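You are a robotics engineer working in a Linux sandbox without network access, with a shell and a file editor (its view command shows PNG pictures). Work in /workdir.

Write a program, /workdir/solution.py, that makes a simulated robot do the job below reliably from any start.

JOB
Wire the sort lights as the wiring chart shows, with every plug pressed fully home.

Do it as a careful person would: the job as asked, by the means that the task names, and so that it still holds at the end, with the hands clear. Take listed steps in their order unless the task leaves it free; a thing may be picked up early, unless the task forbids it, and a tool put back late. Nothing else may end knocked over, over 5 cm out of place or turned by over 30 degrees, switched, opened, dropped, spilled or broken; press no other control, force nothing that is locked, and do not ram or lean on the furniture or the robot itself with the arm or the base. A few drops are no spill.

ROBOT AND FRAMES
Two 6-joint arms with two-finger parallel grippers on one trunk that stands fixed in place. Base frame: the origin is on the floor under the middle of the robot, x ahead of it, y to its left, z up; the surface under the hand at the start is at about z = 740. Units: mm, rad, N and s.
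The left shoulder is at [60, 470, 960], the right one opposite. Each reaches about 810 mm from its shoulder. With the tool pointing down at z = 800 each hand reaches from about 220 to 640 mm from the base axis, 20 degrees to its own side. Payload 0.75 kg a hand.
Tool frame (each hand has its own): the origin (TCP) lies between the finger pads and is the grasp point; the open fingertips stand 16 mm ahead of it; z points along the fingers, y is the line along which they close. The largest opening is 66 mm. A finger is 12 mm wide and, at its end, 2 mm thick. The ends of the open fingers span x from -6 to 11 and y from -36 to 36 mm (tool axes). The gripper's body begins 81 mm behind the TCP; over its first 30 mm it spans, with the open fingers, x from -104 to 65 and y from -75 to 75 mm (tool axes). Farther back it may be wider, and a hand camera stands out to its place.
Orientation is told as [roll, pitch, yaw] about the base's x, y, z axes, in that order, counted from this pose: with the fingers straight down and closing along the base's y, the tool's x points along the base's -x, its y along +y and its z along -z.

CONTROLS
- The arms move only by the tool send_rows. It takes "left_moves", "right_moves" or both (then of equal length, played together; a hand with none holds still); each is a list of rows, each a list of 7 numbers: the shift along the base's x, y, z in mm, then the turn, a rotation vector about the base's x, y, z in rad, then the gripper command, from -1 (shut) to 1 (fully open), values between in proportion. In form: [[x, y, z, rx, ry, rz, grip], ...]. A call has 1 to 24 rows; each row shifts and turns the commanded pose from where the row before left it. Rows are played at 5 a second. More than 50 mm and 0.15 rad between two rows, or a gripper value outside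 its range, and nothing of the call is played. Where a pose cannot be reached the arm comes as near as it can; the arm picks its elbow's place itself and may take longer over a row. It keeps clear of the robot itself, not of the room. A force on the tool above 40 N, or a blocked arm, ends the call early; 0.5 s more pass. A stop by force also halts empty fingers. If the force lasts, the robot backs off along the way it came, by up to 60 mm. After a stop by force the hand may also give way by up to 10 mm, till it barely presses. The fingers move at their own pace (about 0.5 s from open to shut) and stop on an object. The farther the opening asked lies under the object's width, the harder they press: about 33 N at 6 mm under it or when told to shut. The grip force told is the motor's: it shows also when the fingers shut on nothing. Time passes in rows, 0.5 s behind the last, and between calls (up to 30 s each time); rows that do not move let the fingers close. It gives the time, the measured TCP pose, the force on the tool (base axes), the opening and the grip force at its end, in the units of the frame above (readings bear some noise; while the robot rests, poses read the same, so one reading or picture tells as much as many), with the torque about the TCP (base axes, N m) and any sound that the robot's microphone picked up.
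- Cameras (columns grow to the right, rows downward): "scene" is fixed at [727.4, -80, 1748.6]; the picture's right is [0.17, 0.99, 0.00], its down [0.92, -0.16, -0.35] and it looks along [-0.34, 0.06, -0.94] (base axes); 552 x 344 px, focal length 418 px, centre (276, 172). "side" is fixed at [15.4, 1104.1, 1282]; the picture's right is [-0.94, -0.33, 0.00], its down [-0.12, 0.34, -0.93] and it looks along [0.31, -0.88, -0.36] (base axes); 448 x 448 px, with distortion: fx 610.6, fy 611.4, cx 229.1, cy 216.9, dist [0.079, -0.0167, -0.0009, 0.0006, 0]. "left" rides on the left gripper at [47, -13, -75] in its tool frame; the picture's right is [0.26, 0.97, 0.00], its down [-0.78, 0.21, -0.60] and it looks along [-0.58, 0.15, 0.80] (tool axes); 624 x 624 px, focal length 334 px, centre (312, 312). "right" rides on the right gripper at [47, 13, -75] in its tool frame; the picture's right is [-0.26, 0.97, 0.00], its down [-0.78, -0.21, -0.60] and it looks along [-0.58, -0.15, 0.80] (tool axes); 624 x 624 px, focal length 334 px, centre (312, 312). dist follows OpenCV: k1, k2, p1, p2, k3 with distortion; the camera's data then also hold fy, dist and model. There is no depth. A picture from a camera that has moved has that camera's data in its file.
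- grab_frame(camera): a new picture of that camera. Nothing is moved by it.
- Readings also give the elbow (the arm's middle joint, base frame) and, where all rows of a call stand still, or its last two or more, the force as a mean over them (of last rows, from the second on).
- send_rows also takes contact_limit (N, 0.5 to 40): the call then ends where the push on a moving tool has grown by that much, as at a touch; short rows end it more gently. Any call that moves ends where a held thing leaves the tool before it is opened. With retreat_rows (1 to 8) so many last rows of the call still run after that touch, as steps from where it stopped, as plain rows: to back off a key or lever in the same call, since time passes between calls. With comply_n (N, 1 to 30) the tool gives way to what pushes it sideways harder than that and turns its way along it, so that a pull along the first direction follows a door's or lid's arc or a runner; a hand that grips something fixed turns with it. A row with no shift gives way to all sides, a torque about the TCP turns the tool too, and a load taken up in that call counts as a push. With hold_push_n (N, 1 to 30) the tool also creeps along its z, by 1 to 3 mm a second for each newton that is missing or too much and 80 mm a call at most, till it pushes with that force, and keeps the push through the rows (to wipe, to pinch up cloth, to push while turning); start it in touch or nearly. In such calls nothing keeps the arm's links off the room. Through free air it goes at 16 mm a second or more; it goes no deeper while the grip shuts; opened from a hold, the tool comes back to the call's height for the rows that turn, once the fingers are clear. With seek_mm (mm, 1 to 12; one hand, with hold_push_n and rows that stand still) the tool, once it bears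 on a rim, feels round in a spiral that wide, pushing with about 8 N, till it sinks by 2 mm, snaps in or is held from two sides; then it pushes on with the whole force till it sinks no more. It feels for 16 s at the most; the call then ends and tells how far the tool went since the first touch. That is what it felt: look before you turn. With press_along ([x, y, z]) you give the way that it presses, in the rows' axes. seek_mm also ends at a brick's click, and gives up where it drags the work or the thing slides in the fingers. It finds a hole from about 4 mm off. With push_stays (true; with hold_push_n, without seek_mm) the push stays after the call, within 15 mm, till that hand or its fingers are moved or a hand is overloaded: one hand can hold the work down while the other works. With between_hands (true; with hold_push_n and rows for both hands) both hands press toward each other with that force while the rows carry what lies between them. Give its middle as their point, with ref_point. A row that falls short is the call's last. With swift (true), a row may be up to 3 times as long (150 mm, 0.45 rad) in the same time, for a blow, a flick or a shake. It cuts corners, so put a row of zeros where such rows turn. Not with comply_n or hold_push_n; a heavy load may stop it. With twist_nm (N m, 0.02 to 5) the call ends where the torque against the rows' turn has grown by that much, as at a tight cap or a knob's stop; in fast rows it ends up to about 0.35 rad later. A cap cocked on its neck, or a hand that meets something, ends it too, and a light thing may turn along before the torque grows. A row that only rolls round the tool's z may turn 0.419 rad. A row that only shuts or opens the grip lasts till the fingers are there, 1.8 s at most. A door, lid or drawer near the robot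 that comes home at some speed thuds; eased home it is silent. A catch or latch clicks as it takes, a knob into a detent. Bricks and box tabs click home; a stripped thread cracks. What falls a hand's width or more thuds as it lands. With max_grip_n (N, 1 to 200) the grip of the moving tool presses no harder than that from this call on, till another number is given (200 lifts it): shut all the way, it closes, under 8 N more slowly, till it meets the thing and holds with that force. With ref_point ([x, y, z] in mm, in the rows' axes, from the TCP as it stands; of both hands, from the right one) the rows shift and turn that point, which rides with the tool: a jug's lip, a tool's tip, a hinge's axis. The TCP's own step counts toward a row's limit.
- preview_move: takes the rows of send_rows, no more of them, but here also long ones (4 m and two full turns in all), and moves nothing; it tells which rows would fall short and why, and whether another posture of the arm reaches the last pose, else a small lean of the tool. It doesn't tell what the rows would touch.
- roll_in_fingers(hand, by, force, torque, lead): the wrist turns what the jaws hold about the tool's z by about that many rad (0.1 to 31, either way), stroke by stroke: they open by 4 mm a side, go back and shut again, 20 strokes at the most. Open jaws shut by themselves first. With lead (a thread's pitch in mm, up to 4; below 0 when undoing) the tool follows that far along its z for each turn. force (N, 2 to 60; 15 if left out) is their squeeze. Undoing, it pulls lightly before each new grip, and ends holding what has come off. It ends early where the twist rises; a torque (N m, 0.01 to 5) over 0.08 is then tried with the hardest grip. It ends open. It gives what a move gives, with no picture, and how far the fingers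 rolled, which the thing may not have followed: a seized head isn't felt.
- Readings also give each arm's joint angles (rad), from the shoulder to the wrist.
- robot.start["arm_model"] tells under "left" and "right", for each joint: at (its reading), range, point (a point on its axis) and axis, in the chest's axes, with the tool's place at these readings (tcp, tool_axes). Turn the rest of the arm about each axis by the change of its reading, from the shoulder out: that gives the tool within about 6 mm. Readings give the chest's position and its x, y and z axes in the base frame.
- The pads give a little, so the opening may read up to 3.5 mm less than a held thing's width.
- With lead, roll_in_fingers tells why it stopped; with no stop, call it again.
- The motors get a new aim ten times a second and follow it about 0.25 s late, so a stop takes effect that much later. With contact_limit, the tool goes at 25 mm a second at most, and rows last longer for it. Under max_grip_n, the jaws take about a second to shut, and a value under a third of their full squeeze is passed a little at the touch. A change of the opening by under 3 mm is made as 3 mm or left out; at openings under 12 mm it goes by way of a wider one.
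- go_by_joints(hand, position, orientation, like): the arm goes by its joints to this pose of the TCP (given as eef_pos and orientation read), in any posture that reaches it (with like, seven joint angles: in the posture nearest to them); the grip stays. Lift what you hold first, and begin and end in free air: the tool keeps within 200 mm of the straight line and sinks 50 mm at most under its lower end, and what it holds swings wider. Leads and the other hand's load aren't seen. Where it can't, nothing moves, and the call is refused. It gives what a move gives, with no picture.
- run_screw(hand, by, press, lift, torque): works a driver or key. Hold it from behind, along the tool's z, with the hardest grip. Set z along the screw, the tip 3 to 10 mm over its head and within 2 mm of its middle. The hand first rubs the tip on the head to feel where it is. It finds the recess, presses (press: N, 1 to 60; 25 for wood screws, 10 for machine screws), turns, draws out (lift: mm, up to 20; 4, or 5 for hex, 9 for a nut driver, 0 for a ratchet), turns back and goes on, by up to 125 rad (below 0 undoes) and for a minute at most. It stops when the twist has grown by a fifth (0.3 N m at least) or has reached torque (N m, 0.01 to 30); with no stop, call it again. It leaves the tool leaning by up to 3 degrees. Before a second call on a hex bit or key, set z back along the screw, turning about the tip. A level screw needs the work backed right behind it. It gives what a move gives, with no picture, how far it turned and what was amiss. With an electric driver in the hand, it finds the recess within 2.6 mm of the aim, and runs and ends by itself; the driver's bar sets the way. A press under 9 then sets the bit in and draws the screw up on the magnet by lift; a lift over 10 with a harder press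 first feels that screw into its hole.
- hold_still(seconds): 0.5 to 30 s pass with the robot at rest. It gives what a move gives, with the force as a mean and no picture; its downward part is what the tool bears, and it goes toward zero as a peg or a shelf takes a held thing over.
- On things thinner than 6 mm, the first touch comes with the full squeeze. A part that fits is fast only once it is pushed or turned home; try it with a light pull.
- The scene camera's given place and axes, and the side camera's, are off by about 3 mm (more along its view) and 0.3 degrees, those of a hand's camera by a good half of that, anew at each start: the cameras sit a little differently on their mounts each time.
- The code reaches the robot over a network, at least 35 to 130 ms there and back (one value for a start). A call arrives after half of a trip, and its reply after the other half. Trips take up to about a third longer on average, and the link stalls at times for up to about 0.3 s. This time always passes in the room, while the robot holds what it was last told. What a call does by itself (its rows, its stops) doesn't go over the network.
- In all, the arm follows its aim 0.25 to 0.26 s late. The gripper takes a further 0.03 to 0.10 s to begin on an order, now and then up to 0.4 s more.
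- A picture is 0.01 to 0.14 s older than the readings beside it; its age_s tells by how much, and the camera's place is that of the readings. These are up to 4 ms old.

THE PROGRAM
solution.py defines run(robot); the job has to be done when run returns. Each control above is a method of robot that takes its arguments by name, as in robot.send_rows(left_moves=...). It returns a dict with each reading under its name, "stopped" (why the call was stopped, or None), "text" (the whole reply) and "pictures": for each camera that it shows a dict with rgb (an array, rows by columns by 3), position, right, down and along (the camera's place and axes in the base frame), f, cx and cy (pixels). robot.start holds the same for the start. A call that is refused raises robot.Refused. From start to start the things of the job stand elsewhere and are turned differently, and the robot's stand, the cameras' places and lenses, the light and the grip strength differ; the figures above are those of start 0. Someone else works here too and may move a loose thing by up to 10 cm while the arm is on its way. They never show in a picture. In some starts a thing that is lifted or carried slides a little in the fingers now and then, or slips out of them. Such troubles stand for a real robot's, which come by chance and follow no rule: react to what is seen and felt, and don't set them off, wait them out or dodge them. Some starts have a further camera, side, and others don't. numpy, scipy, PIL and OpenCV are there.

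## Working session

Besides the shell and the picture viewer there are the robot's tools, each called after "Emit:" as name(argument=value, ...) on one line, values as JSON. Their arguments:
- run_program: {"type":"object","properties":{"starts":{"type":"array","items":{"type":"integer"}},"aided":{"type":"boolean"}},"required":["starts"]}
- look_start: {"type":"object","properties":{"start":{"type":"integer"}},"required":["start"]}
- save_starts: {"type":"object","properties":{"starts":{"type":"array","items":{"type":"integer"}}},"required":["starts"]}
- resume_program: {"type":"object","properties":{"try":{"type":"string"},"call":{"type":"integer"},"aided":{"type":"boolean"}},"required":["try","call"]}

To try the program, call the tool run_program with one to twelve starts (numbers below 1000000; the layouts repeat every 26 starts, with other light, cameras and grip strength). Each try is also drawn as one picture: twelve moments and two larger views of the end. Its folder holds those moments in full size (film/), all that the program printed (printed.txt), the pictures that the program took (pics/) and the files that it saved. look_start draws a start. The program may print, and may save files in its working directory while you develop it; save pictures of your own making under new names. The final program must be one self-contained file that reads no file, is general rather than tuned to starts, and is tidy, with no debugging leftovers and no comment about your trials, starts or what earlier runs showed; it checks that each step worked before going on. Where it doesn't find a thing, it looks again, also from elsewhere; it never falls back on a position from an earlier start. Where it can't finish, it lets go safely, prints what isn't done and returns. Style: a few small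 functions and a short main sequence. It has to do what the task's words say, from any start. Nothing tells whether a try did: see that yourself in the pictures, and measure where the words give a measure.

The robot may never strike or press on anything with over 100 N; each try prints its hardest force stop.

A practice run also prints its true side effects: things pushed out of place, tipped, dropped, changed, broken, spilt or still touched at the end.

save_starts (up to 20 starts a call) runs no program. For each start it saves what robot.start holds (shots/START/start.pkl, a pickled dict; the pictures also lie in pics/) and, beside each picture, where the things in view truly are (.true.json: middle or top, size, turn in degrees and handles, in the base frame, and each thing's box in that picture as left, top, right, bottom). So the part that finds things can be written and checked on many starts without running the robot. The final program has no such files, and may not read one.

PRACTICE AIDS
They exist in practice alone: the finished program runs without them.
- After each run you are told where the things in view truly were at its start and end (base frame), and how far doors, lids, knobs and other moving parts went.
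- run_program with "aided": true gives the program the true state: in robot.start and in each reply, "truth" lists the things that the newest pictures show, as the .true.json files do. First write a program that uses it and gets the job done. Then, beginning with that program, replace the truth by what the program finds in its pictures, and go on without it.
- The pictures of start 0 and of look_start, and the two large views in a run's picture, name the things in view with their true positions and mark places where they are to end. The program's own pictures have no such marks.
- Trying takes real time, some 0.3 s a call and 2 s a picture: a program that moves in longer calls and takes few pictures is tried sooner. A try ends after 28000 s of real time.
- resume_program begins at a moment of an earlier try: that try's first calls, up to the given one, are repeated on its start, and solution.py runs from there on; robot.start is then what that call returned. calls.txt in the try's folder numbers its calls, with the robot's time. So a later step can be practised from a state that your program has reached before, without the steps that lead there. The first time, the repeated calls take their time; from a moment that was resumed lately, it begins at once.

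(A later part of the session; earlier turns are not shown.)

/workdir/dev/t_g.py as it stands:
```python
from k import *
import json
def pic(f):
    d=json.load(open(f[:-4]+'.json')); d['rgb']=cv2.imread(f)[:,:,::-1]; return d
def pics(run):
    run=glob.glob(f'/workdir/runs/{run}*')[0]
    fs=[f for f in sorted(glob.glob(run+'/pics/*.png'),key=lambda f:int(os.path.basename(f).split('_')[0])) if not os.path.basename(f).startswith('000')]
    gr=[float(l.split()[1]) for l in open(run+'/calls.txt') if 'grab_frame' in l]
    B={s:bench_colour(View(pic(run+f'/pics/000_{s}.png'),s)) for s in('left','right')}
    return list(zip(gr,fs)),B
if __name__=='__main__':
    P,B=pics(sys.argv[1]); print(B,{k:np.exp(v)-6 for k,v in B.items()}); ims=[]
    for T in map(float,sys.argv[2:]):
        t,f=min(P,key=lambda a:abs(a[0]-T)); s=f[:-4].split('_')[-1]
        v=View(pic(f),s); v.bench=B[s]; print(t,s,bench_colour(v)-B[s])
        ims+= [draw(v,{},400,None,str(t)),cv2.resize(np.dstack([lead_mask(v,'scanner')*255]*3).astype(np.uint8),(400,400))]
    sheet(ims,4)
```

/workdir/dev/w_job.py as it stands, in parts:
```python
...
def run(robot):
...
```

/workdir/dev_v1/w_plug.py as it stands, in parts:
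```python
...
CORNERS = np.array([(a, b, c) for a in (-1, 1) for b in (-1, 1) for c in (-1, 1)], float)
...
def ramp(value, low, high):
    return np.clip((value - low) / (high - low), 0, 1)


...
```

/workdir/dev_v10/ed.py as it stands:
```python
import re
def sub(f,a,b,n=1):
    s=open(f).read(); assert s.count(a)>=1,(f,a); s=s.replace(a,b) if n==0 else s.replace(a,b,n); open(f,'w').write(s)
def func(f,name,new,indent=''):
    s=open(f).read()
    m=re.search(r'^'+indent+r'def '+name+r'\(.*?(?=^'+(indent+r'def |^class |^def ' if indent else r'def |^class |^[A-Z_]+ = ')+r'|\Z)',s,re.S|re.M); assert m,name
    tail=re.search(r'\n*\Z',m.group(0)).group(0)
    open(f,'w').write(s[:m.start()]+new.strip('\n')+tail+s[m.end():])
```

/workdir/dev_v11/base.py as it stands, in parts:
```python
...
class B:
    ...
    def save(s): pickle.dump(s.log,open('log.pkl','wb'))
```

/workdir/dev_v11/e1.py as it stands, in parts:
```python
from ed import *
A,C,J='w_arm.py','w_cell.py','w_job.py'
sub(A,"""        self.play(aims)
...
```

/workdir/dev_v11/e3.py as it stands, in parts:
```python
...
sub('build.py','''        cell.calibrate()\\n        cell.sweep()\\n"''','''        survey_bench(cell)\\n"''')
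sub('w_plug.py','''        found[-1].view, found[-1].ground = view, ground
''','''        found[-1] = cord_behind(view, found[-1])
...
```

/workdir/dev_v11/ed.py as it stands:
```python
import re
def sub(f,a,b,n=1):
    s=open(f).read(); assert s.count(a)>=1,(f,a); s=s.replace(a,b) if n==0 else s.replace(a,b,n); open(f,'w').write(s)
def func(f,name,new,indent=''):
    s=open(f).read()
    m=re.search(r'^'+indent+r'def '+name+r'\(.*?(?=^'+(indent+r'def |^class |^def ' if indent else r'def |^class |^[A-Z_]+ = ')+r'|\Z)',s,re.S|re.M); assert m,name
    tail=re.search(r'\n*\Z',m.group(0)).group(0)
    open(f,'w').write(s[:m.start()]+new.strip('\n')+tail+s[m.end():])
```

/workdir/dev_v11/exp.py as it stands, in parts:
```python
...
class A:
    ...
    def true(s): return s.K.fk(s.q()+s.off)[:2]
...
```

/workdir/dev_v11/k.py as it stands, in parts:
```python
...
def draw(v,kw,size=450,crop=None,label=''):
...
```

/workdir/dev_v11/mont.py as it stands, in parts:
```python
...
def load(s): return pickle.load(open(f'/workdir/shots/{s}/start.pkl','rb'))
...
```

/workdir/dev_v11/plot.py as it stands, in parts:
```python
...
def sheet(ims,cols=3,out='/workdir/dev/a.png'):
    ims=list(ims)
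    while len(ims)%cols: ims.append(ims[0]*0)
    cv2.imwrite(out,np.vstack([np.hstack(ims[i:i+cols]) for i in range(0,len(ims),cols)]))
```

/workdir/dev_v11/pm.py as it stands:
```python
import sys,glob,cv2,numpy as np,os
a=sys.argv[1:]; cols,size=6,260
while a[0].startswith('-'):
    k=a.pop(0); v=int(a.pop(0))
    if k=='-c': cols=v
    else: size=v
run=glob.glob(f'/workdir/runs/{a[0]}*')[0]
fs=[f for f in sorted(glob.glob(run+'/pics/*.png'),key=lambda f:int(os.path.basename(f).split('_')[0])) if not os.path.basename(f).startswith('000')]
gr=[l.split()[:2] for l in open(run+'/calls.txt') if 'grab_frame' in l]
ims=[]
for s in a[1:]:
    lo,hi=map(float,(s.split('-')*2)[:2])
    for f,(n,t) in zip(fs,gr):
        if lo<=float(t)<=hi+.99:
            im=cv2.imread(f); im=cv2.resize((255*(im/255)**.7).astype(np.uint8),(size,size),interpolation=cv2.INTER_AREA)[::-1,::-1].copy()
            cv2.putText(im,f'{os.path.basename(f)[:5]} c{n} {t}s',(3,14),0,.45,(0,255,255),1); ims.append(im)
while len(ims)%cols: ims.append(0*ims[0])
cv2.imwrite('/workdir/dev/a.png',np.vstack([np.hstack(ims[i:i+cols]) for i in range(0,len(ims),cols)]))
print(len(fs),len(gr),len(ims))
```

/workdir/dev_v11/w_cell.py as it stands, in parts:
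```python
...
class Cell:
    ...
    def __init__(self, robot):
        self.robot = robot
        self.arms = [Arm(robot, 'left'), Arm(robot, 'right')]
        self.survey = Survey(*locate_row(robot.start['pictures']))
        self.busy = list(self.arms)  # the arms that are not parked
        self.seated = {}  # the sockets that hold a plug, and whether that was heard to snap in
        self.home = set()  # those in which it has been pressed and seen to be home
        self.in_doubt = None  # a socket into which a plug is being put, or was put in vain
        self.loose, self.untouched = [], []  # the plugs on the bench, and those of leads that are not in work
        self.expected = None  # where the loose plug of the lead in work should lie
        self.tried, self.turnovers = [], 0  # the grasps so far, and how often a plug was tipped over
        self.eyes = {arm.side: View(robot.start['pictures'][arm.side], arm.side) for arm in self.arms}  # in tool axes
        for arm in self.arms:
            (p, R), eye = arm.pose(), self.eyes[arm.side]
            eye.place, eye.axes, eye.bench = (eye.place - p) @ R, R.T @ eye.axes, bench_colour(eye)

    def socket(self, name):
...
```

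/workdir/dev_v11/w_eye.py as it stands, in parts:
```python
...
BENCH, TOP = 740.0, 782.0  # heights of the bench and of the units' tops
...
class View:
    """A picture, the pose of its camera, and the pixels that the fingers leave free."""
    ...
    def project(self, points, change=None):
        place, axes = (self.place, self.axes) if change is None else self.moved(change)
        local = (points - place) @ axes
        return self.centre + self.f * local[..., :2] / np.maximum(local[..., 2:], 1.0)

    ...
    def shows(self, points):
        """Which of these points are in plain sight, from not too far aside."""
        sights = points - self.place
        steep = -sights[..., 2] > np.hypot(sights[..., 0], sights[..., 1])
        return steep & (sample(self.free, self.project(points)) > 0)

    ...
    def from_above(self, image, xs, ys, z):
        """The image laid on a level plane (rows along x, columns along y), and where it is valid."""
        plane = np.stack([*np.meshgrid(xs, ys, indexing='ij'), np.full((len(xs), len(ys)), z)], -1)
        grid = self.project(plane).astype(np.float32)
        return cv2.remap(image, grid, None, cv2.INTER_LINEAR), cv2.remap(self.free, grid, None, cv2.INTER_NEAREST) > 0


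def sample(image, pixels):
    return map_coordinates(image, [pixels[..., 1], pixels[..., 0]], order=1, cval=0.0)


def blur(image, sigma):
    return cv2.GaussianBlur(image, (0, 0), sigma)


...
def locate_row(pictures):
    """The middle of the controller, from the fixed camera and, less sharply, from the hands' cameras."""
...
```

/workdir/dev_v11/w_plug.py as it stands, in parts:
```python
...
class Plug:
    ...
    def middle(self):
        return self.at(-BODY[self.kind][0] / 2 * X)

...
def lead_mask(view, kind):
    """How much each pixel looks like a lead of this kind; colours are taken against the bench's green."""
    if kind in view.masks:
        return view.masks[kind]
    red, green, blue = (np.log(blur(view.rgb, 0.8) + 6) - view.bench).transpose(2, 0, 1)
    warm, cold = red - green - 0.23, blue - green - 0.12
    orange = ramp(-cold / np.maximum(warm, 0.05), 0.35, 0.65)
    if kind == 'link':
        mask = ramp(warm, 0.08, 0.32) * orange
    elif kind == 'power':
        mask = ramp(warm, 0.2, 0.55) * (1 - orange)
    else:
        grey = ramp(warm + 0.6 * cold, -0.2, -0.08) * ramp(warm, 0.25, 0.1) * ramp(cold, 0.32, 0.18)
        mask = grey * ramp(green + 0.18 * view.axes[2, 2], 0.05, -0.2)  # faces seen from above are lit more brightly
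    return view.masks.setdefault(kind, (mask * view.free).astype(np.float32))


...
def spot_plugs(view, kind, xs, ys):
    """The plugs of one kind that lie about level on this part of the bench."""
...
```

View /workdir/dev/a.png

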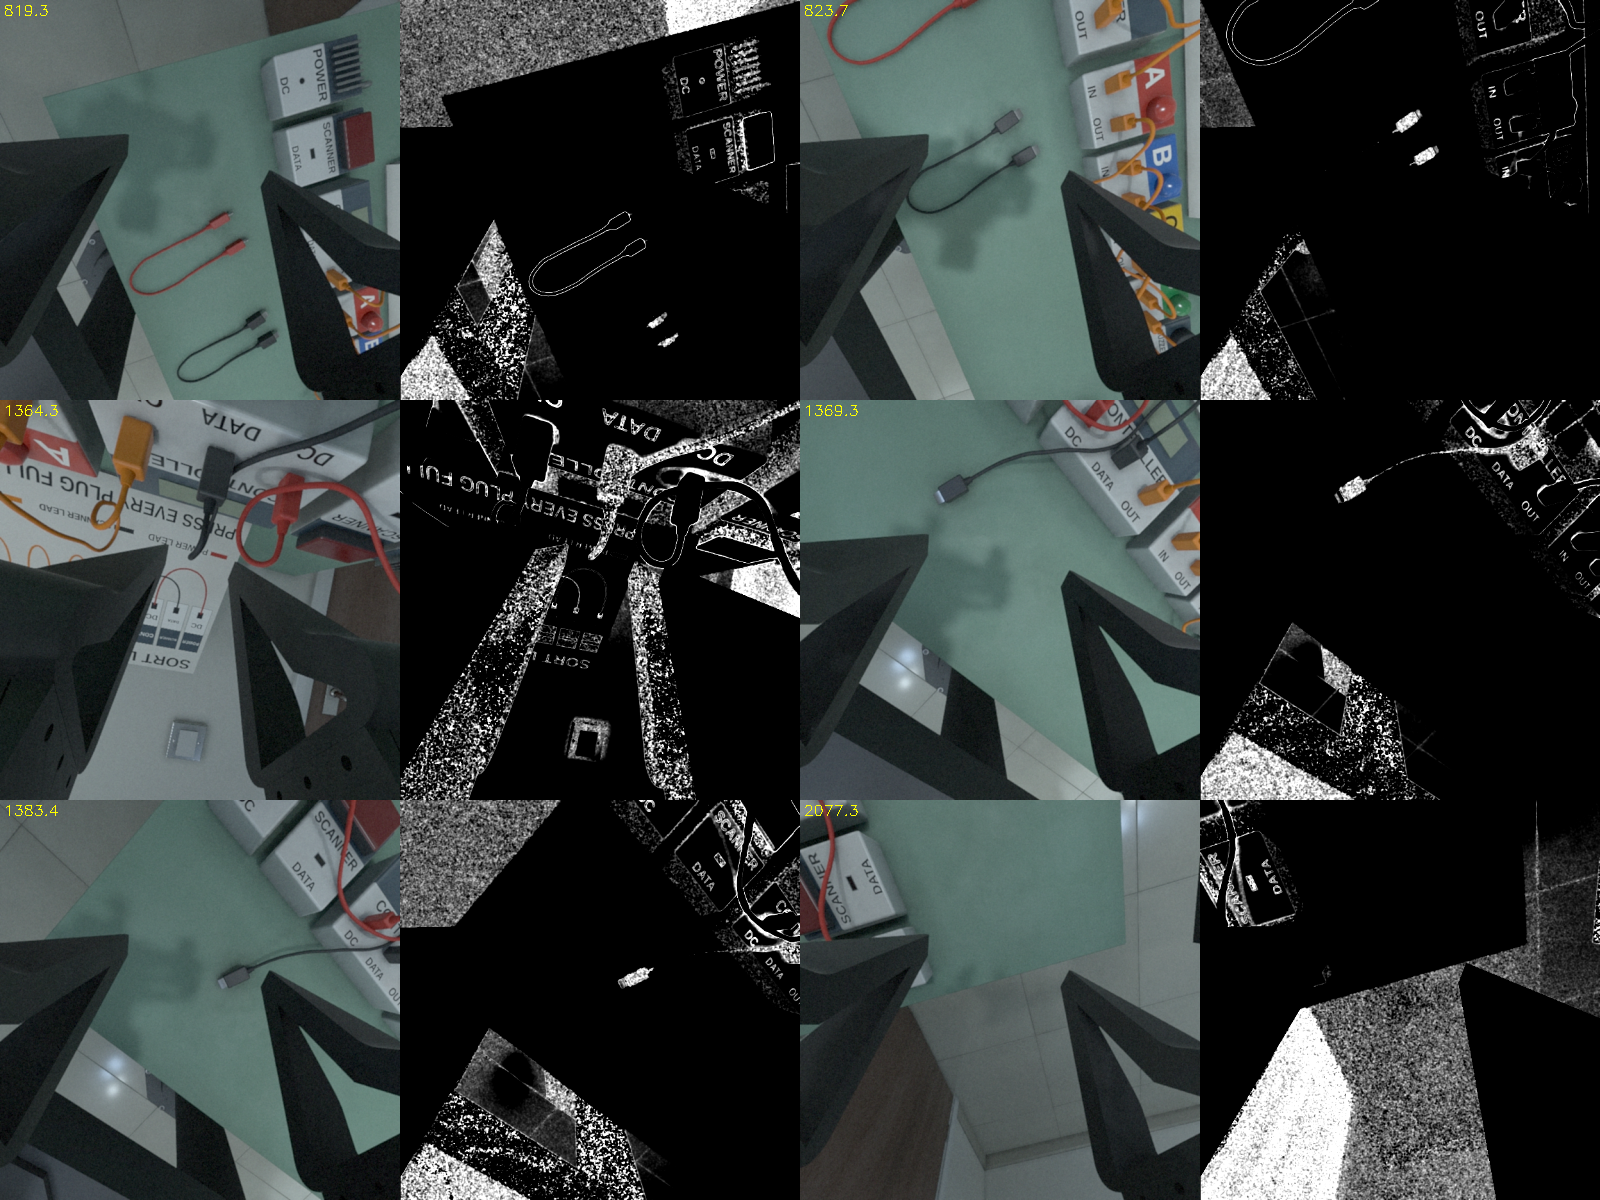

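```bash
cd /workdir/dev; nproc; cat > t_g2.py <<'E'
from t_g import *
from multiprocessing import Pool
def geo(v,x0=300,x1=450):
    P=np.stack(np.meshgrid(np.arange(x0,x1,4.),np.arange(-400,500,4.),[740.]),-1).reshape(-1,3)
    P=P[v.shows(P)]; u=v.project(P)
    im=blur(v.rgb,1.5)
    L=np.log(np.stack([sample(im[:,:,k],u) for k in range(3)],-1)+6)
    g=np.median(L[:,1]); return g+np.median(L-L[:,1:2],0),len(P)
def one(run):
    try:
        P,B=pics(os.path.basename(run))
    except Exception as e: return []
    out=[]
    for s in B:
        v0=View(pic(run+f'/pics/000_{s}.png'),s); g0,n0=geo(v0)
        gs=[geo(View(pic(f),s))[0] for t,f in P[8:13] if s in os.path.basename(f)]
        if gs: out.append((os.path.basename(run),s,B[s],g0,n0,np.mean(gs,0)))
    return out
if __name__=='__main__':
    runs={}
    for r in sorted(glob.glob('/workdir/runs/0[2-5]*')):
        if os.path.exists(r+'/calls.txt') and len(glob.glob(r+'/pics/*.png'))>40 and not (os.path.exists(r+'/log.txt') and 'RESUMED' in open(r+'/log.txt',errors='ignore').readline()): runs[r.split('start')[1]]=r
    R=[x for o in Pool(4).map(one,runs.values()) for x in o]
    pickle.dump(R,open('/tmp/g2.pkl','wb'))
    f=lambda c:(c[0]-c[1])+.6*(c[2]-c[1])
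    R.sort(key=lambda r:f(r[2])-f(r[5]))
    print(len(R))
    for r in R[:6]+R[len(R)//2-2:len(R)//2+2]+R[-16:]: print(r[0],r[1],'old-sweep %.3f geo0-sweep %.3f n %d'%(f(r[2])-f(r[5]),f(r[3])-f(r[5]),r[4]),(r[2]-r[5]).round(2),(r[3]-r[5]).round(2),(r[5]-r[5][1]).round(2))
    for nm,k in (('old',2),('geo',3)):
        D=np.array([[f(r[k])-f(r[5]),*(r[k]-r[5]-(r[k]-r[5])[1])[[0,2]],(r[k]-r[5])[1]] for r in R]); print(nm,np.percentile(D,[0,5,50,95,100],axis=0).round(3))
    print(min(r[4] for r in R))
E
python3 t_g2.py 2>&1 | tail -50
```

```text
2
144
048_start219 left old-sweep -0.127 geo0-sweep 0.008 n 3070 [-0.4  -0.3  -0.34] [0.28 0.28 0.28] [-0.02  0.   -0.2 ]
054_start233 left old-sweep -0.052 geo0-sweep -0.036 n 4378 [0.1  0.15 0.14] [0.13 0.16 0.15] [-0.19  0.   -0.12]
054_start225 left old-sweep -0.049 geo0-sweep -0.030 n 5435 [0.06 0.11 0.1 ] [0.08 0.1  0.09] [-0.17  0.   -0.12]
042_start155 left old-sweep -0.044 geo0-sweep -0.035 n 5002 [0.1  0.14 0.13] [0.11 0.13 0.12] [-0.18  0.   -0.11]
043_start207 left old-sweep -0.044 geo0-sweep -0.033 n 5422 [0.01 0.05 0.05] [0.02 0.04 0.03] [-0.15  0.   -0.14]
054_start223 left old-sweep -0.040 geo0-sweep -0.013 n 6107 [0.02 0.05 0.05] [0.01 0.02 0.02] [-0.23  0.   -0.11]
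038_start100 left old-sweep -0.020 geo0-sweep -0.017 n 5457 [0.01 0.03 0.03] [0.01 0.02 0.01] [-0.18  0.   -0.13]
040_start133 right old-sweep -0.020 geo0-sweep -0.006 n 4717 [-0.01  0.01  0.  ] [0.06 0.06 0.05] [-0.23  0.   -0.12]
037_start90 left old-sweep -0.020 geo0-sweep -0.013 n 5551 [0.09 0.11 0.11] [0.1  0.11 0.1 ] [-0.22  0.   -0.11]
040_start128 right old-sweep -0.020 geo0-sweep -0.008 n 5184 [-0.09 -0.07 -0.08] [-0.09 -0.08 -0.09] [-0.23  0.   -0.11]
042_start145 right old-sweep -0.007 geo0-sweep -0.020 n 4645 [-0.19 -0.18 -0.18] [-0.18 -0.17 -0.18] [-0.19  0.   -0.09]
040_start133 left old-sweep -0.007 geo0-sweep -0.014 n 6029 [0.14 0.15 0.14] [0.15 0.15 0.14] [-0.2   0.   -0.12]
048_start216 right old-sweep -0.007 geo0-sweep -0.004 n 4879 [0.01 0.02 0.02] [0.09 0.09 0.08] [-0.19  0.   -0.11]
048_start214 right old-sweep -0.006 geo0-sweep -0.010 n 5140 [0.07 0.07 0.07] [0.08 0.09 0.08] [-0.21  0.   -0.14]
041_start136 right old-sweep -0.006 geo0-sweep -0.007 n 5167 [-0.01 -0.01 -0.02] [-0.  0.  0.] [-0.22  0.   -0.1 ]
039_start102 right old-sweep -0.005 geo0-sweep -0.008 n 5213 [-0.06 -0.06 -0.06] [-0.07 -0.07 -0.07] [-0.21  0.   -0.13]
048_start219 right old-sweep -0.005 geo0-sweep -0.007 n 4435 [-0.02 -0.02 -0.03] [-0.02 -0.01 -0.02] [-0.19  0.   -0.12]
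048_start218 left old-sweep -0.003 geo0-sweep 0.007 n 3366 [0.08 0.08 0.09] [0.2  0.19 0.19] [-0.23  0.   -0.1 ]
041_start141 right old-sweep -0.003 geo0-sweep -0.007 n 4449 [-0.05 -0.05 -0.05] [-0.02 -0.02 -0.02] [-0.22  0.   -0.1 ]
043_start205 right old-sweep -0.002 geo0-sweep -0.001 n 5399 [0.13 0.12 0.12] [0.15 0.15 0.14] [-0.3   0.   -0.07]
041_start135 left old-sweep -0.001 geo0-sweep 0.003 n 4218 [0.08 0.08 0.09] [0.09 0.09 0.09] [-0.19  0.   -0.11]
043_start203 right old-sweep -0.001 geo0-sweep -0.010 n 4452 [0.03 0.03 0.03] [0.05 0.06 0.06] [-0.21  0.   -0.12]
041_start160 left old-sweep 0.000 geo0-sweep 0.003 n 1769 [-0.04 -0.03 -0.02] [0.04 0.04 0.04] [-0.17  0.   -0.15]
043_start211 right old-sweep 0.002 geo0-sweep -0.008 n 4055 [0.07 0.07 0.08] [0.05 0.06 0.06] [-0.23  0.   -0.12]
043_start204 left old-sweep 0.010 geo0-sweep -0.005 n 5377 [0.14 0.13 0.12] [0.09 0.09 0.09] [-0.25  0.   -0.07]
054_start229 left old-sweep 0.076 geo0-sweep 0.007 n 3169 [ 0.04 -0.02  0.01] [0.04 0.03 0.04] [-0.31  0.   -0.07]
old [[-0.127 -0.101 -0.044 -0.3  ]
 [-0.039 -0.036 -0.013 -0.111]
 [-0.02  -0.018 -0.005  0.029]
 [-0.003 -0.003  0.005  0.149]
 [ 0.076  0.062  0.024  0.205]]
geo [[-0.036 -0.03  -0.012 -0.166]
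 [-0.026 -0.021 -0.01  -0.107]
 [-0.01  -0.008 -0.005  0.035]
 [ 0.002  0.001  0.001  0.162]
 [ 0.008  0.007  0.006  0.278]]
1769
```

```bash
cd /workdir/dev; cat > /tmp/e.py <<'E'
from ed import *
func('w_plug.py','bench_colour','''
def bench_colour(view, row):
    """The logarithm of the bench's colour, from the strip before the line of sockets."""
    xs, ys = row - np.arange(60, 210, 4), view.place[1] + np.arange(-280, 280, 4)
    seen, valid = view.from_above(blur(view.rgb, 1.5), xs, ys, BENCH)
    logs = np.log(seen[valid] + 6)
    return np.median(logs[:, 1]) + np.median(logs - logs[:, 1:2], 0)
''')
sub('w_cell.py','''            eye.place, eye.axes, eye.bench = (eye.place - p) @ R, R.T @ eye.axes, bench_colour(eye)
''','''            eye.bench = bench_colour(eye, self.survey.state[0])
            eye.place, eye.axes = (eye.place - p) @ R, R.T @ eye.axes
''')
sub('t_g.py',"def pics(run):","""def old_colour(view):
    logs = np.log(view.rgb[view.free > 0] + 6)
    return np.median(logs[(logs[:, 1] - logs[:, 0] > 0.12) & (logs[:, 1] > logs[:, 2] - 0.05)], 0)
def rowx(run):
    n=int(run.split('start')[1])%26; f=f'/tmp/row{n}.npy'
    if not os.path.exists(f): np.save(f,locate_row(pickle.load(open(f'/workdir/shots/{n}/start.pkl','rb'))['pictures']))
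    return np.load(f)[0]
def pics(run):""")
sub('t_g.py',"bench_colour(View(pic(run+f'/pics/000_{s}.png'),s))","bench_colour(View(pic(run+f'/pics/000_{s}.png'),s),rowx(run))")
sub('t_g.py',"print(t,s,bench_colour(v)-B[s])","print(t,s,old_colour(v)-B[s])")
E
PYTHONPATH=. python3 /tmp/e.py; cat > t_g3.py <<'E'
from t_g import *
from multiprocessing import Pool
OFF=(-.09,-.06,-.03,0,.03,.06,.09)
def one(run):
    P,B=pics(os.path.basename(run)); n=int(run.split('start')[1])%26
    T=json.load(open(glob.glob(f'/workdir/shots/{n}/pics/*scene.true.json')[0]))
    T=T if isinstance(T,list) else T.get('things',T)
    tr=[np.array(t.get('middle')) for t in T if t.get('name',t.get('what'))=='scanner plug']
    best=np.zeros((len(OFF),len(tr))); fit=best.copy(); false=np.zeros(len(OFF)); row=rowx(run)
    for t,f in P[8:13]:
        s=f[:-4].split('_')[-1]; v=View(pic(f),s)
        if not all(v.shows(p+CORNERS*[25,25,0]).all() and abs(p[1]-v.place[1])<150 for p in tr): continue
        for k,o in enumerate(OFF):
            v.bench=B[s]-[o,0,0]; v.masks={}
            for pl in spot_plugs(v,'scanner',np.arange(row-250,row-30,1.5),tr[0][1]+np.arange(-130,110,1.5)):
                d=[np.linalg.norm((pl.middle()-p)[:2]) for p in tr]; j=np.argmin(d)
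                if d[j]<40:
                    if best[k,j]>0 and best[k,1-j]==0: j=1-j
                    if pl.score>best[k,j]: best[k,j]=pl.score
                else: false[k]+=1
        return os.path.basename(run),s,best.min(1),false
if __name__=='__main__':
    runs=sorted({'/workdir/runs/'+r[0] for r in pickle.load(open('/tmp/g2.pkl','rb'))})
    R=[r for r in Pool(2).map(one,runs) if r]
    A=np.array([r[2] for r in R]); print(len(R),OFF); print(np.percentile(A,[0,5,25,50],axis=0).round(2)); print((A==0).sum(0)); print(sum(r[3] for r in R))
    for r in R:
        if r[2][3]<1.05: print(r)
E
head -c 600 ../shots/3/pics/*scene.true.json; python3 t_g3.py
```

```text
{"time_s": 0.0, "things": [{"name": "power lead", "centre": [291.0, 275.0, 744.0], "corners": [[229.0, 282.0, 742.0], [235.0, 247.0, 745.0], [374.0, 263.0, 747.0], [366.0, 316.0, 747.0]], "top_z": 747.0, "box": [196, 145, 254, 161]}, {"name": "power plug", "centre": [388.0, 320.0, 746.0], "size": [13.0, 13.0, 48.0], "yaw": -79.0, "tilt": 90, "foot_top_z": [740.0, 753.0], "box": [248, 141, 264, 148]}, {"name": "power plug", "centre": [395.0, 268.0, 747.0], "size": [13.0, 13.0, 48.0], "yaw": -77.0, "tilt": 89, "foot_top_z": [740.0, 753.0], "box": [253, 148, 270, 155]}, {"name": "scanner lead", "multiprocessing.pool.RemoteTraceback: 
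"""
Traceback (most recent call last):
  File "/workdir/dev/t_g3.py", line 12, in one
    if not all(v.shows(p+CORNERS*[25,25,0]).all() and abs(p[1]-v.place[1])<150 for p in tr): continue
           ~~~^^^^^^^^^^^^^^^^^^^^^^^^^^^^^^^^^^^^^^^^^^^^^^^^^^^^^^^^^^^^^^^^^^^^^^^^^^^^^
  File "/workdir/dev/t_g3.py", line 12, in <genexpr>
    if not all(v.shows(p+CORNERS*[25,25,0]).all() and abs(p[1]-v.place[1])<150 for p in tr): continue
                       ~^~~~~~~~~~~~~~~~~~
TypeError: unsupported operand type(s) for +: 'NoneType' and 'float'
"""

The above exception was the direct cause of the following exception:

Traceback (most recent call last):
  File "/workdir/dev/t_g3.py", line 24, in <module>
    R=[r for r in Pool(2).map(one,runs) if r]
                  ~~~~~~~~~~~^^^^^^^^^^
TypeError: unsupported operand type(s) for +: 'NoneType' and 'float'
```

```bash
cd /workdir/dev; sed -i "s/t.get('middle')/t['centre']/; s/d\[j\]<40/d[j]<55/" t_g3.py; python3 t_g3.py
```

```text
69 (-0.09, -0.06, -0.03, 0, 0.03, 0.06, 0.09)
[[0.   0.   0.   0.   0.   0.   0.  ]
 [0.   0.   1.01 1.07 1.11 1.16 1.11]
 [0.   0.97 1.08 1.13 1.17 1.19 1.16]
 [0.   1.04 1.12 1.16 1.2  1.23 1.21]]
[67 10  2  2  2  2  2]
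[ 0.  0.  0. 30. 65. 76. 77.]
('036_start82', 'left', array([0.        , 0.        , 1.00677192, 1.00948167, 1.06240201,
       1.13207734, 1.18370211]), array([0., 0., 0., 0., 0., 1., 1.]))
('042_start143', 'left', array([0., 0., 0., 0., 0., 0., 0.]), array([0., 0., 0., 0., 0., 0., 0.]))
('048_start221', 'left', array([0., 0., 0., 0., 0., 0., 0.]), array([0., 0., 0., 0., 1., 1., 1.]))
```

```bash
cd /workdir/dev; cat > t_g4.py <<'E'
from t_g import *
runs=sorted({'/workdir/runs/'+r[0] for r in pickle.load(open('/tmp/g2.pkl','rb'))}); ims=[]
for run in runs[::-1]:
    P,B=pics(os.path.basename(run)); n=int(run.split('start')[1])%26
    T=json.load(open(glob.glob(f'/workdir/shots/{n}/pics/*scene.true.json')[0]))['things']
    tr=[np.array(t['centre']) for t in T if t['name']=='scanner plug']; row=rowx(run)
    for t,f in P[8:13]:
        s=f[:-4].split('_')[-1]; v=View(pic(f),s)
        if not all(v.shows(p+CORNERS*[25,25,0]).all() and abs(p[1]-v.place[1])<150 for p in tr): continue
        v.bench=B[s]-[.03,0,0]
        pl=spot_plugs(v,'scanner',np.arange(row-250,row-30,1.5),tr[0][1]+np.arange(-130,110,1.5))
        if len(pl)!=2:
            ims+=[draw(v,{'plugs':pl},400,None,run[-8:]),cv2.resize(np.dstack([lead_mask(v,'scanner')*255]*3).astype(np.uint8),(400,400))]
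        break
    if len(ims)>=12: break
sheet(ims,4)
E
python3 t_g4.py
```

```text
(no output)
```

View /workdir/dev/a.png

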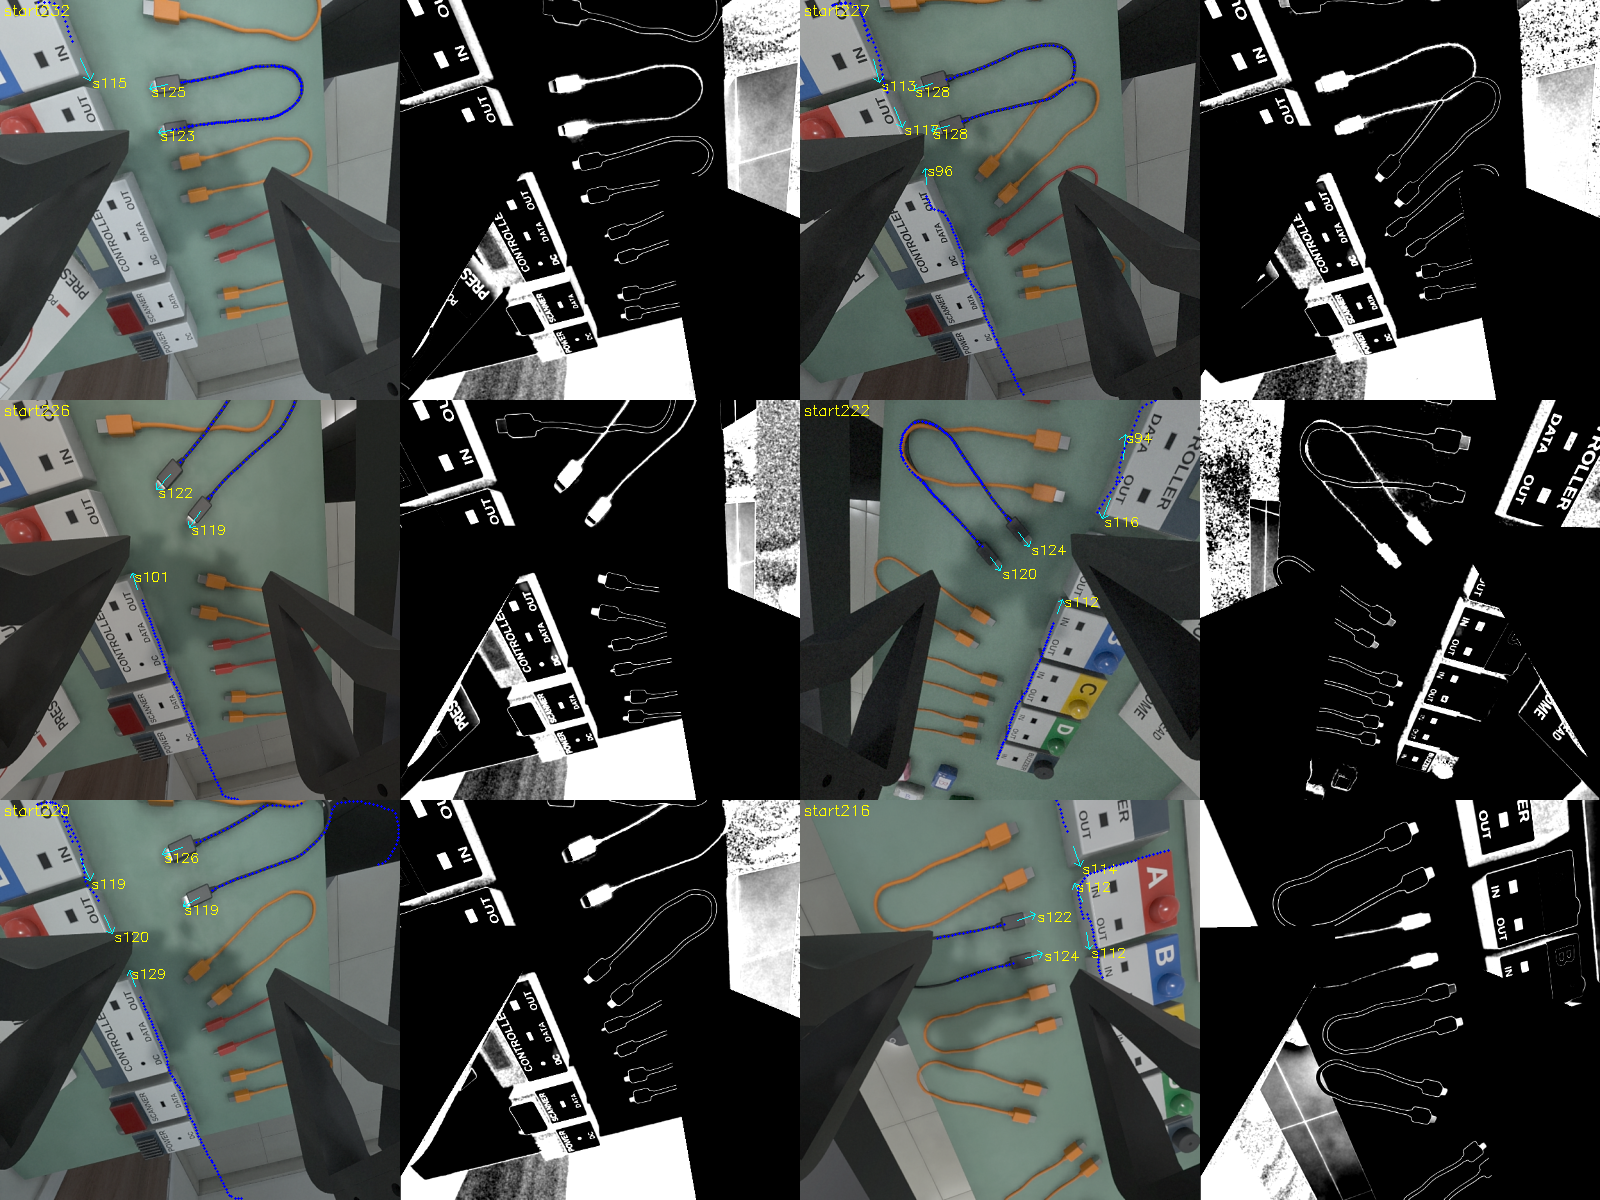

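```bash
cd /workdir/dev; cat > /tmp/e.py <<'E'
from ed import *
sub('w_plug.py','red - green - 0.23,','red - green - 0.22,')
sub('w_plug.py','ramp(warm + 0.6 * cold, -0.2, -0.08)','ramp(warm + 0.6 * cold, -0.21, -0.09)')
E
PYTHONPATH=. python3 /tmp/e.py; python3 t_g.py 054_start229 819 823 1364 1369 1383 2079; cp a.png b.png; python3 pm.py -c 6 -s 280 054_start224 690-900
```

```text
{'left': array([4.1220055, 4.437662 , 4.3671513], dtype=float32), 'right': array([4.2971706, 4.5267296, 4.4180837], dtype=float32)} {'left': array([55.682823, 78.57698 , 72.81878 ], dtype=float32), 'right': array([67.49156, 86.45569, 76.9372 ], dtype=float32)}
819.3 left [-0.02766085 -0.04321289 -0.03641796]
823.7 left [0.18205976 0.17745829 0.16544819]
1364.3 left [-0.29336405 -0.39461088 -0.34179974]
1369.3 left [0.08268738 0.09493732 0.09875679]
1383.4 left [-0.04446793 -0.06821442 -0.04966307]
2079.3 left [ 0.00512886 -0.00684547  0.00229645]
121 121 30
```

View /workdir/dev/b.png

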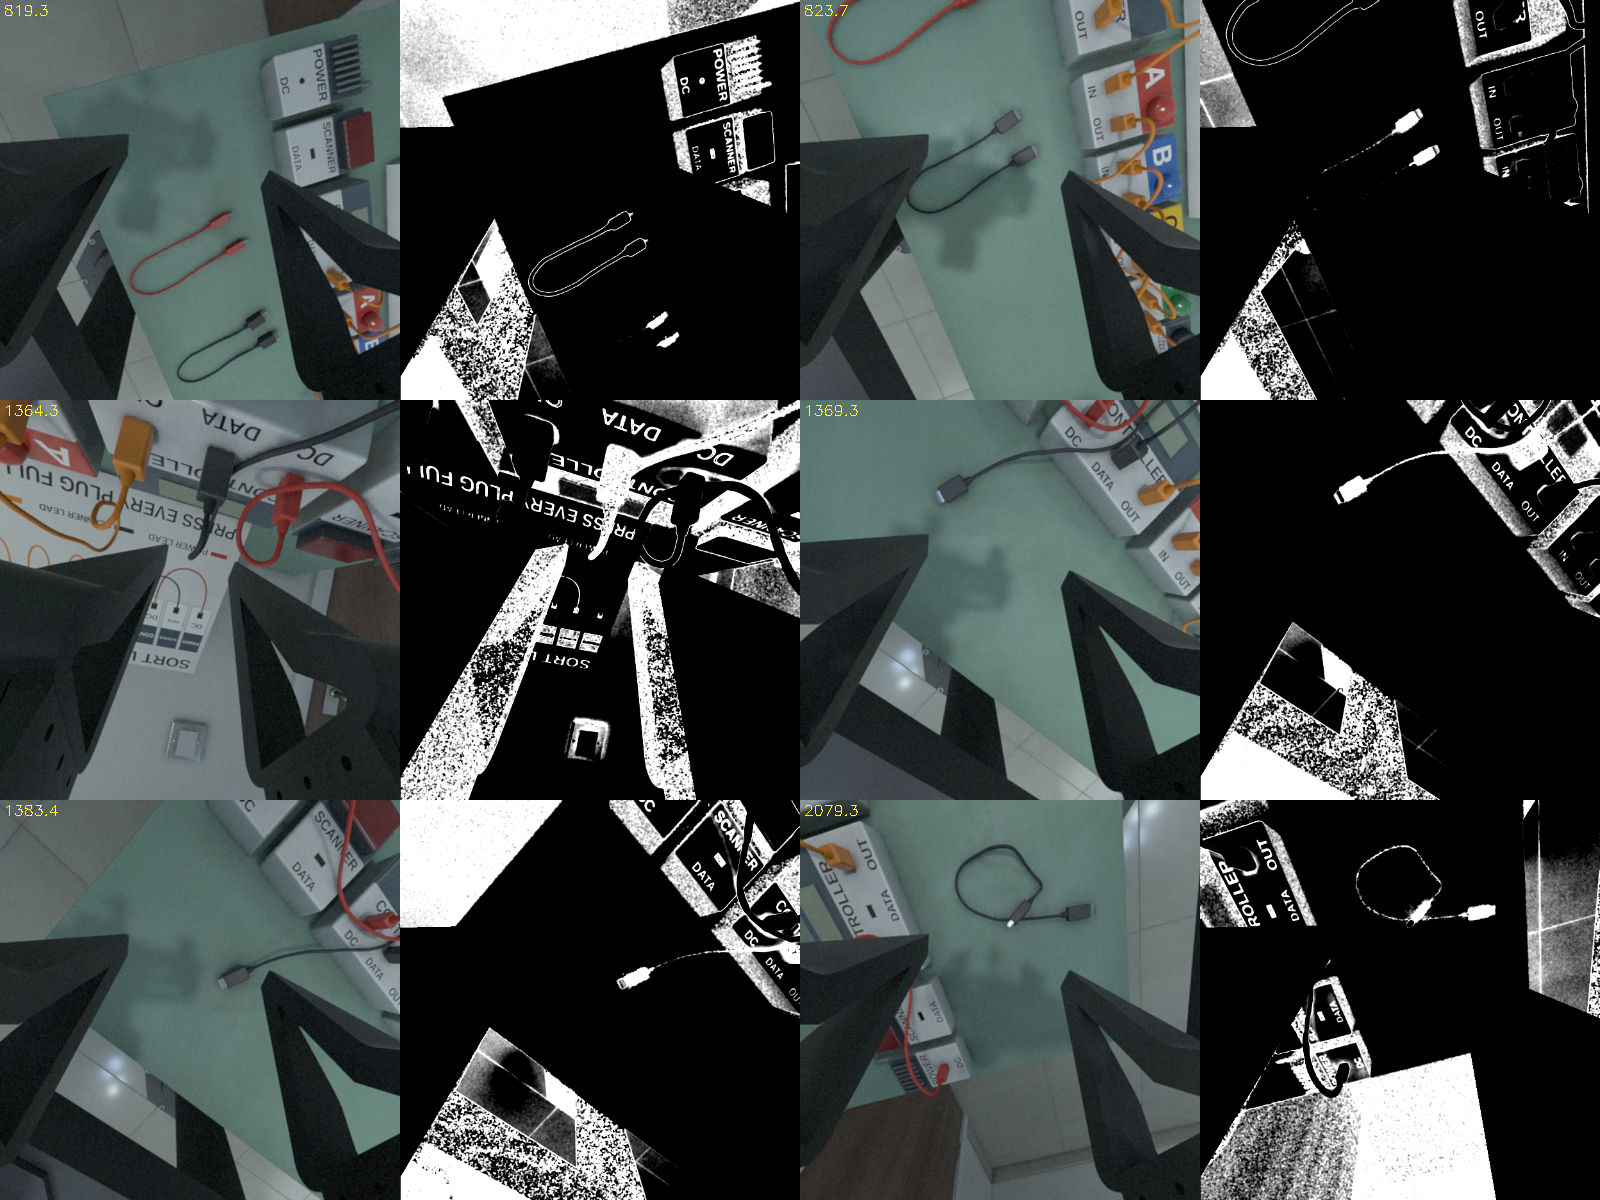

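View /workdir/dev/a.png

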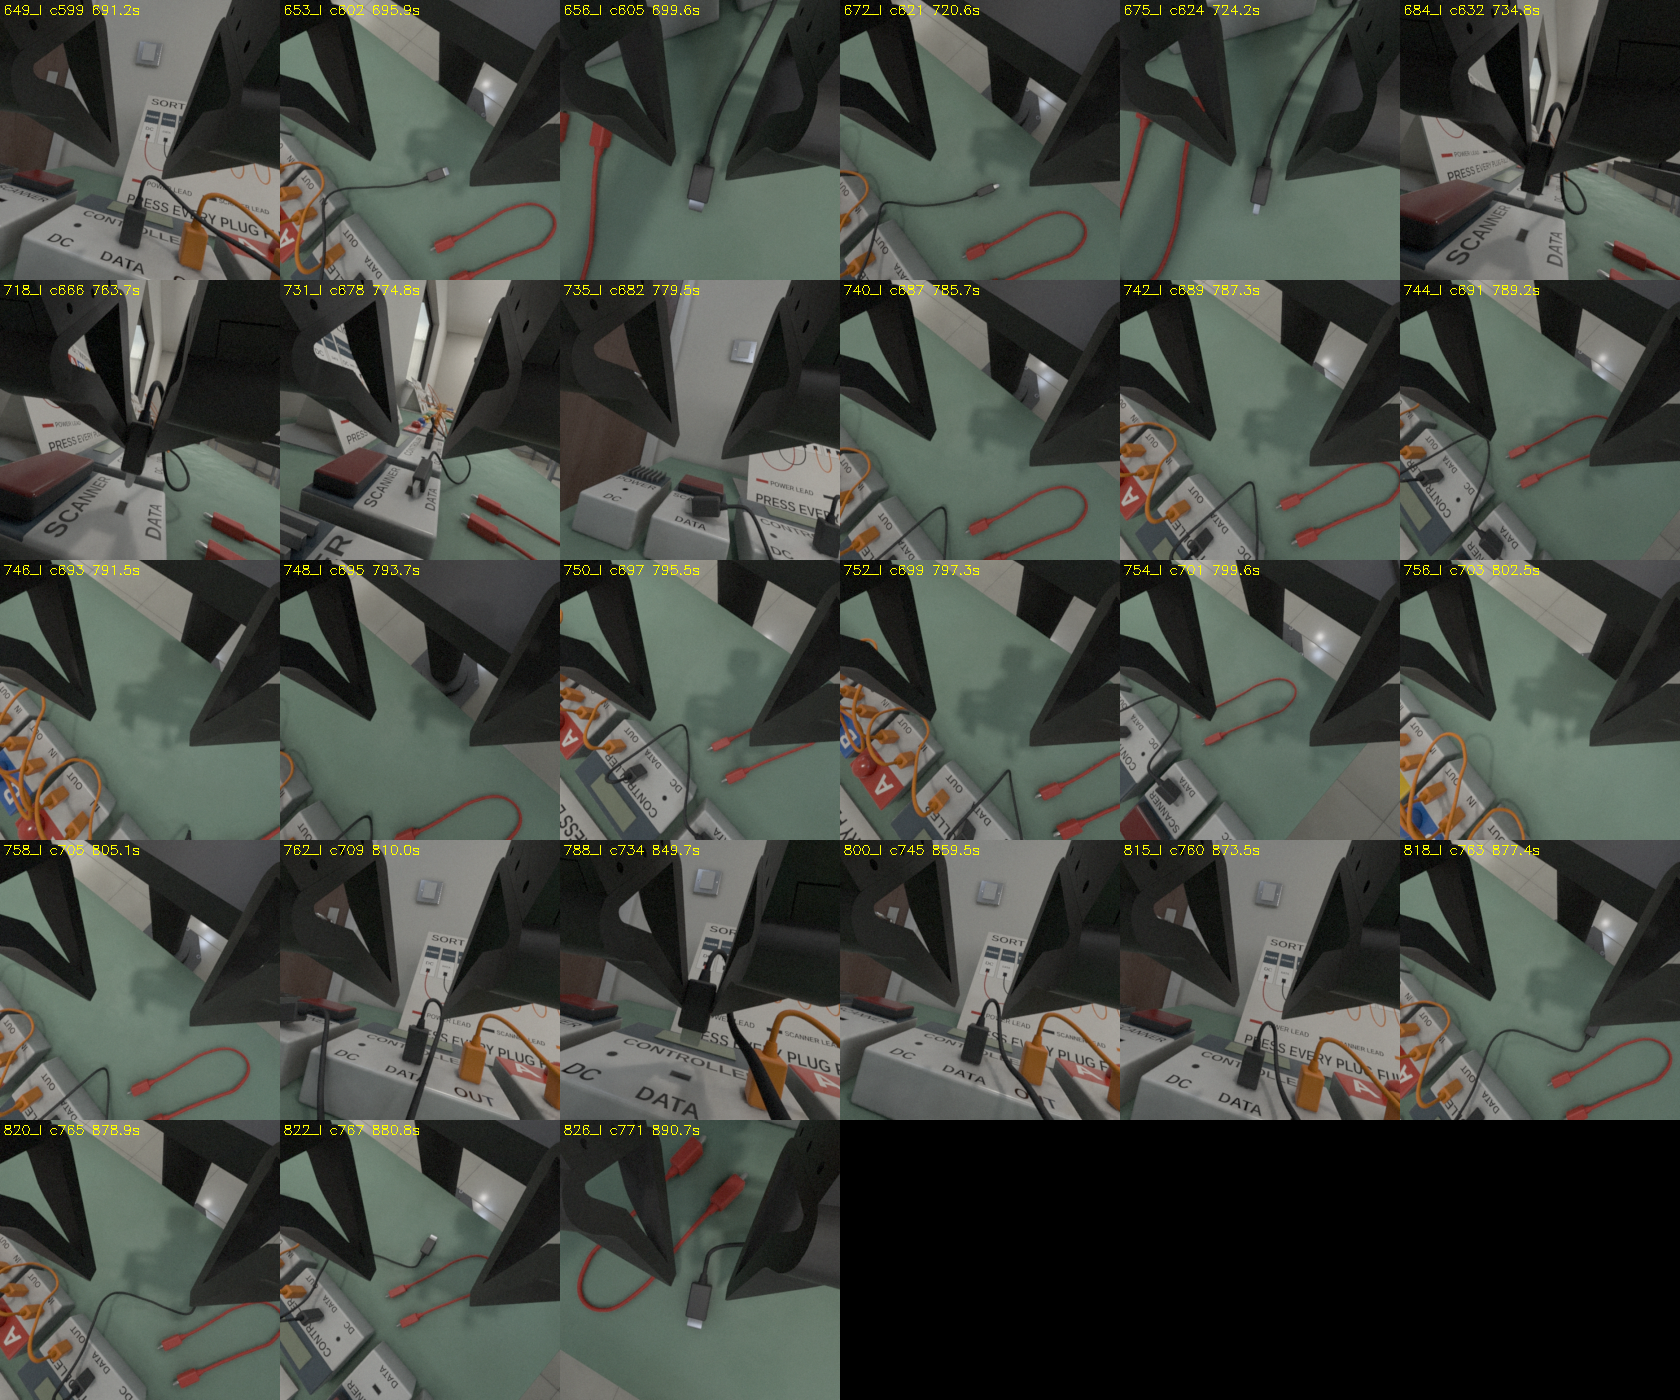

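```bash
cd /workdir/dev; cat > t_g5.py <<'E'
from t_g import *
from multiprocessing import Pool
def one(run):
    P,B=pics(os.path.basename(run)); n=int(run.split('start')[1])%26
    T=json.load(open(glob.glob(f'/workdir/shots/{n}/pics/*scene.true.json')[0]))['things']
    tr=[np.array(t['centre']) for t in T if t['name']=='scanner plug']; row=rowx(run); out=[]; done=set()
    for t,f in P[8:13]:
        s=f[:-4].split('_')[-1]; v=View(pic(f),s)
        if s in done or not all(v.shows(p+CORNERS*[25,25,0]).all() and abs(p[1]-v.place[1])<190 for p in tr): continue
        v.bench=B[s]
        pl=[p for p in spot_plugs(v,'scanner',np.arange(row-250,row-50,1.5),tr[0][1]+np.arange(-130,110,1.5)) if min(np.linalg.norm((p.middle()-q)[:2]) for q in tr)<45]
        if not pl: continue
        done.add(s)
        red, green, blue = (np.log(blur(v.rgb, 0.8) + 6) - v.bench).transpose(2, 0, 1)
        w,c=red-green-.22,blue-green-.12; F=w+.6*c
        u=np.vstack([v.project(p.middle()+(CORNERS*[7,3,0]-3*X)@p.axes.T) for p in pl])
        S,ok=v.from_above(F,np.arange(row-230,row-70,1.),v.place[1]+np.arange(-150,150,1.),740); G,_=v.from_above(green,np.arange(row-230,row-70,1.),v.place[1]+np.arange(-150,150,1.),740)
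        clear=ok&(cv2.dilate(((blur(S,1)>-.2)|(blur(S,1)<-.4)).astype(np.uint8),np.ones((13,13)))==0)
        out.append((os.path.basename(run),s,np.median(sample(F,u)),np.median(sample(w,u)),np.median(sample(c,u)),np.median(sample(green,u)),np.median(S[clear]),np.percentile(S[clear],99),np.percentile(G[clear],1),min(p.score for p in pl)))
    return out
if __name__=='__main__':
    runs=sorted({'/workdir/runs/'+r[0] for r in pickle.load(open('/tmp/g2.pkl','rb'))})
    R=[x for r in Pool(2).map(one,runs) for x in r]; R.sort(key=lambda r:r[2])
    print('F warm cold green benchF bench99 shadowG score',len(R))
    for r in R[:8]+R[-4:]: print(r[0],r[1],np.round(r[2:],2))
    print(np.percentile([r[2:] for r in R],[0,5,50,95,100],axis=0).round(2))
E
python3 t_g5.py
```

```text
F warm cold green benchF bench99 shadowG score 69
039_start101 left [-0.04 -0.03 -0.03 -0.29 -0.33 -0.28 -0.4   1.12]
048_start218 left [-0.02 -0.01 -0.02 -0.34 -0.32 -0.27 -0.44  1.18]
042_start146 left [-0.02 -0.01 -0.02 -0.38 -0.3  -0.25 -0.41  1.21]
040_start134 left [-0.02 -0.01 -0.02 -0.28 -0.31 -0.26 -0.5   1.11]
041_start140 left [-0.02 -0.01 -0.02 -0.33 -0.31 -0.27 -0.25  1.24]
041_start160 left [-0.02 -0.   -0.02 -0.14 -0.32 -0.27 -0.34  1.11]
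043_start200 left [-0.02 -0.   -0.02 -0.05 -0.29 -0.25 -0.32  1.16]
054_start225 right [-0.01 -0.03  0.02 -0.97 -0.29 -0.25 -0.38  1.16]
040_start128 left [ 0.01  0.01  0.01 -0.39 -0.29 -0.24 -0.45  1.25]
037_start64 left [ 0.02  0.02  0.01 -0.26 -0.29 -0.23 -0.42  1.2 ]
054_start241 right [ 0.02  0.01  0.03 -0.41 -0.29 -0.24 -0.42  1.2 ]
048_start215 right [ 0.02  0.01  0.03 -0.51 -0.29 -0.24 -0.49  1.18]
[[-0.04 -0.03 -0.03 -1.47 -0.33 -0.28 -0.69  1.04]
 [-0.02 -0.02 -0.02 -0.98 -0.31 -0.27 -0.58  1.11]
 [ 0.   -0.    0.   -0.38 -0.29 -0.24 -0.44  1.18]
 [ 0.01  0.01  0.03 -0.15 -0.28 -0.23 -0.28  1.25]
 [ 0.02  0.02  0.03 -0.05 -0.28 -0.23 -0.11  1.27]]
```

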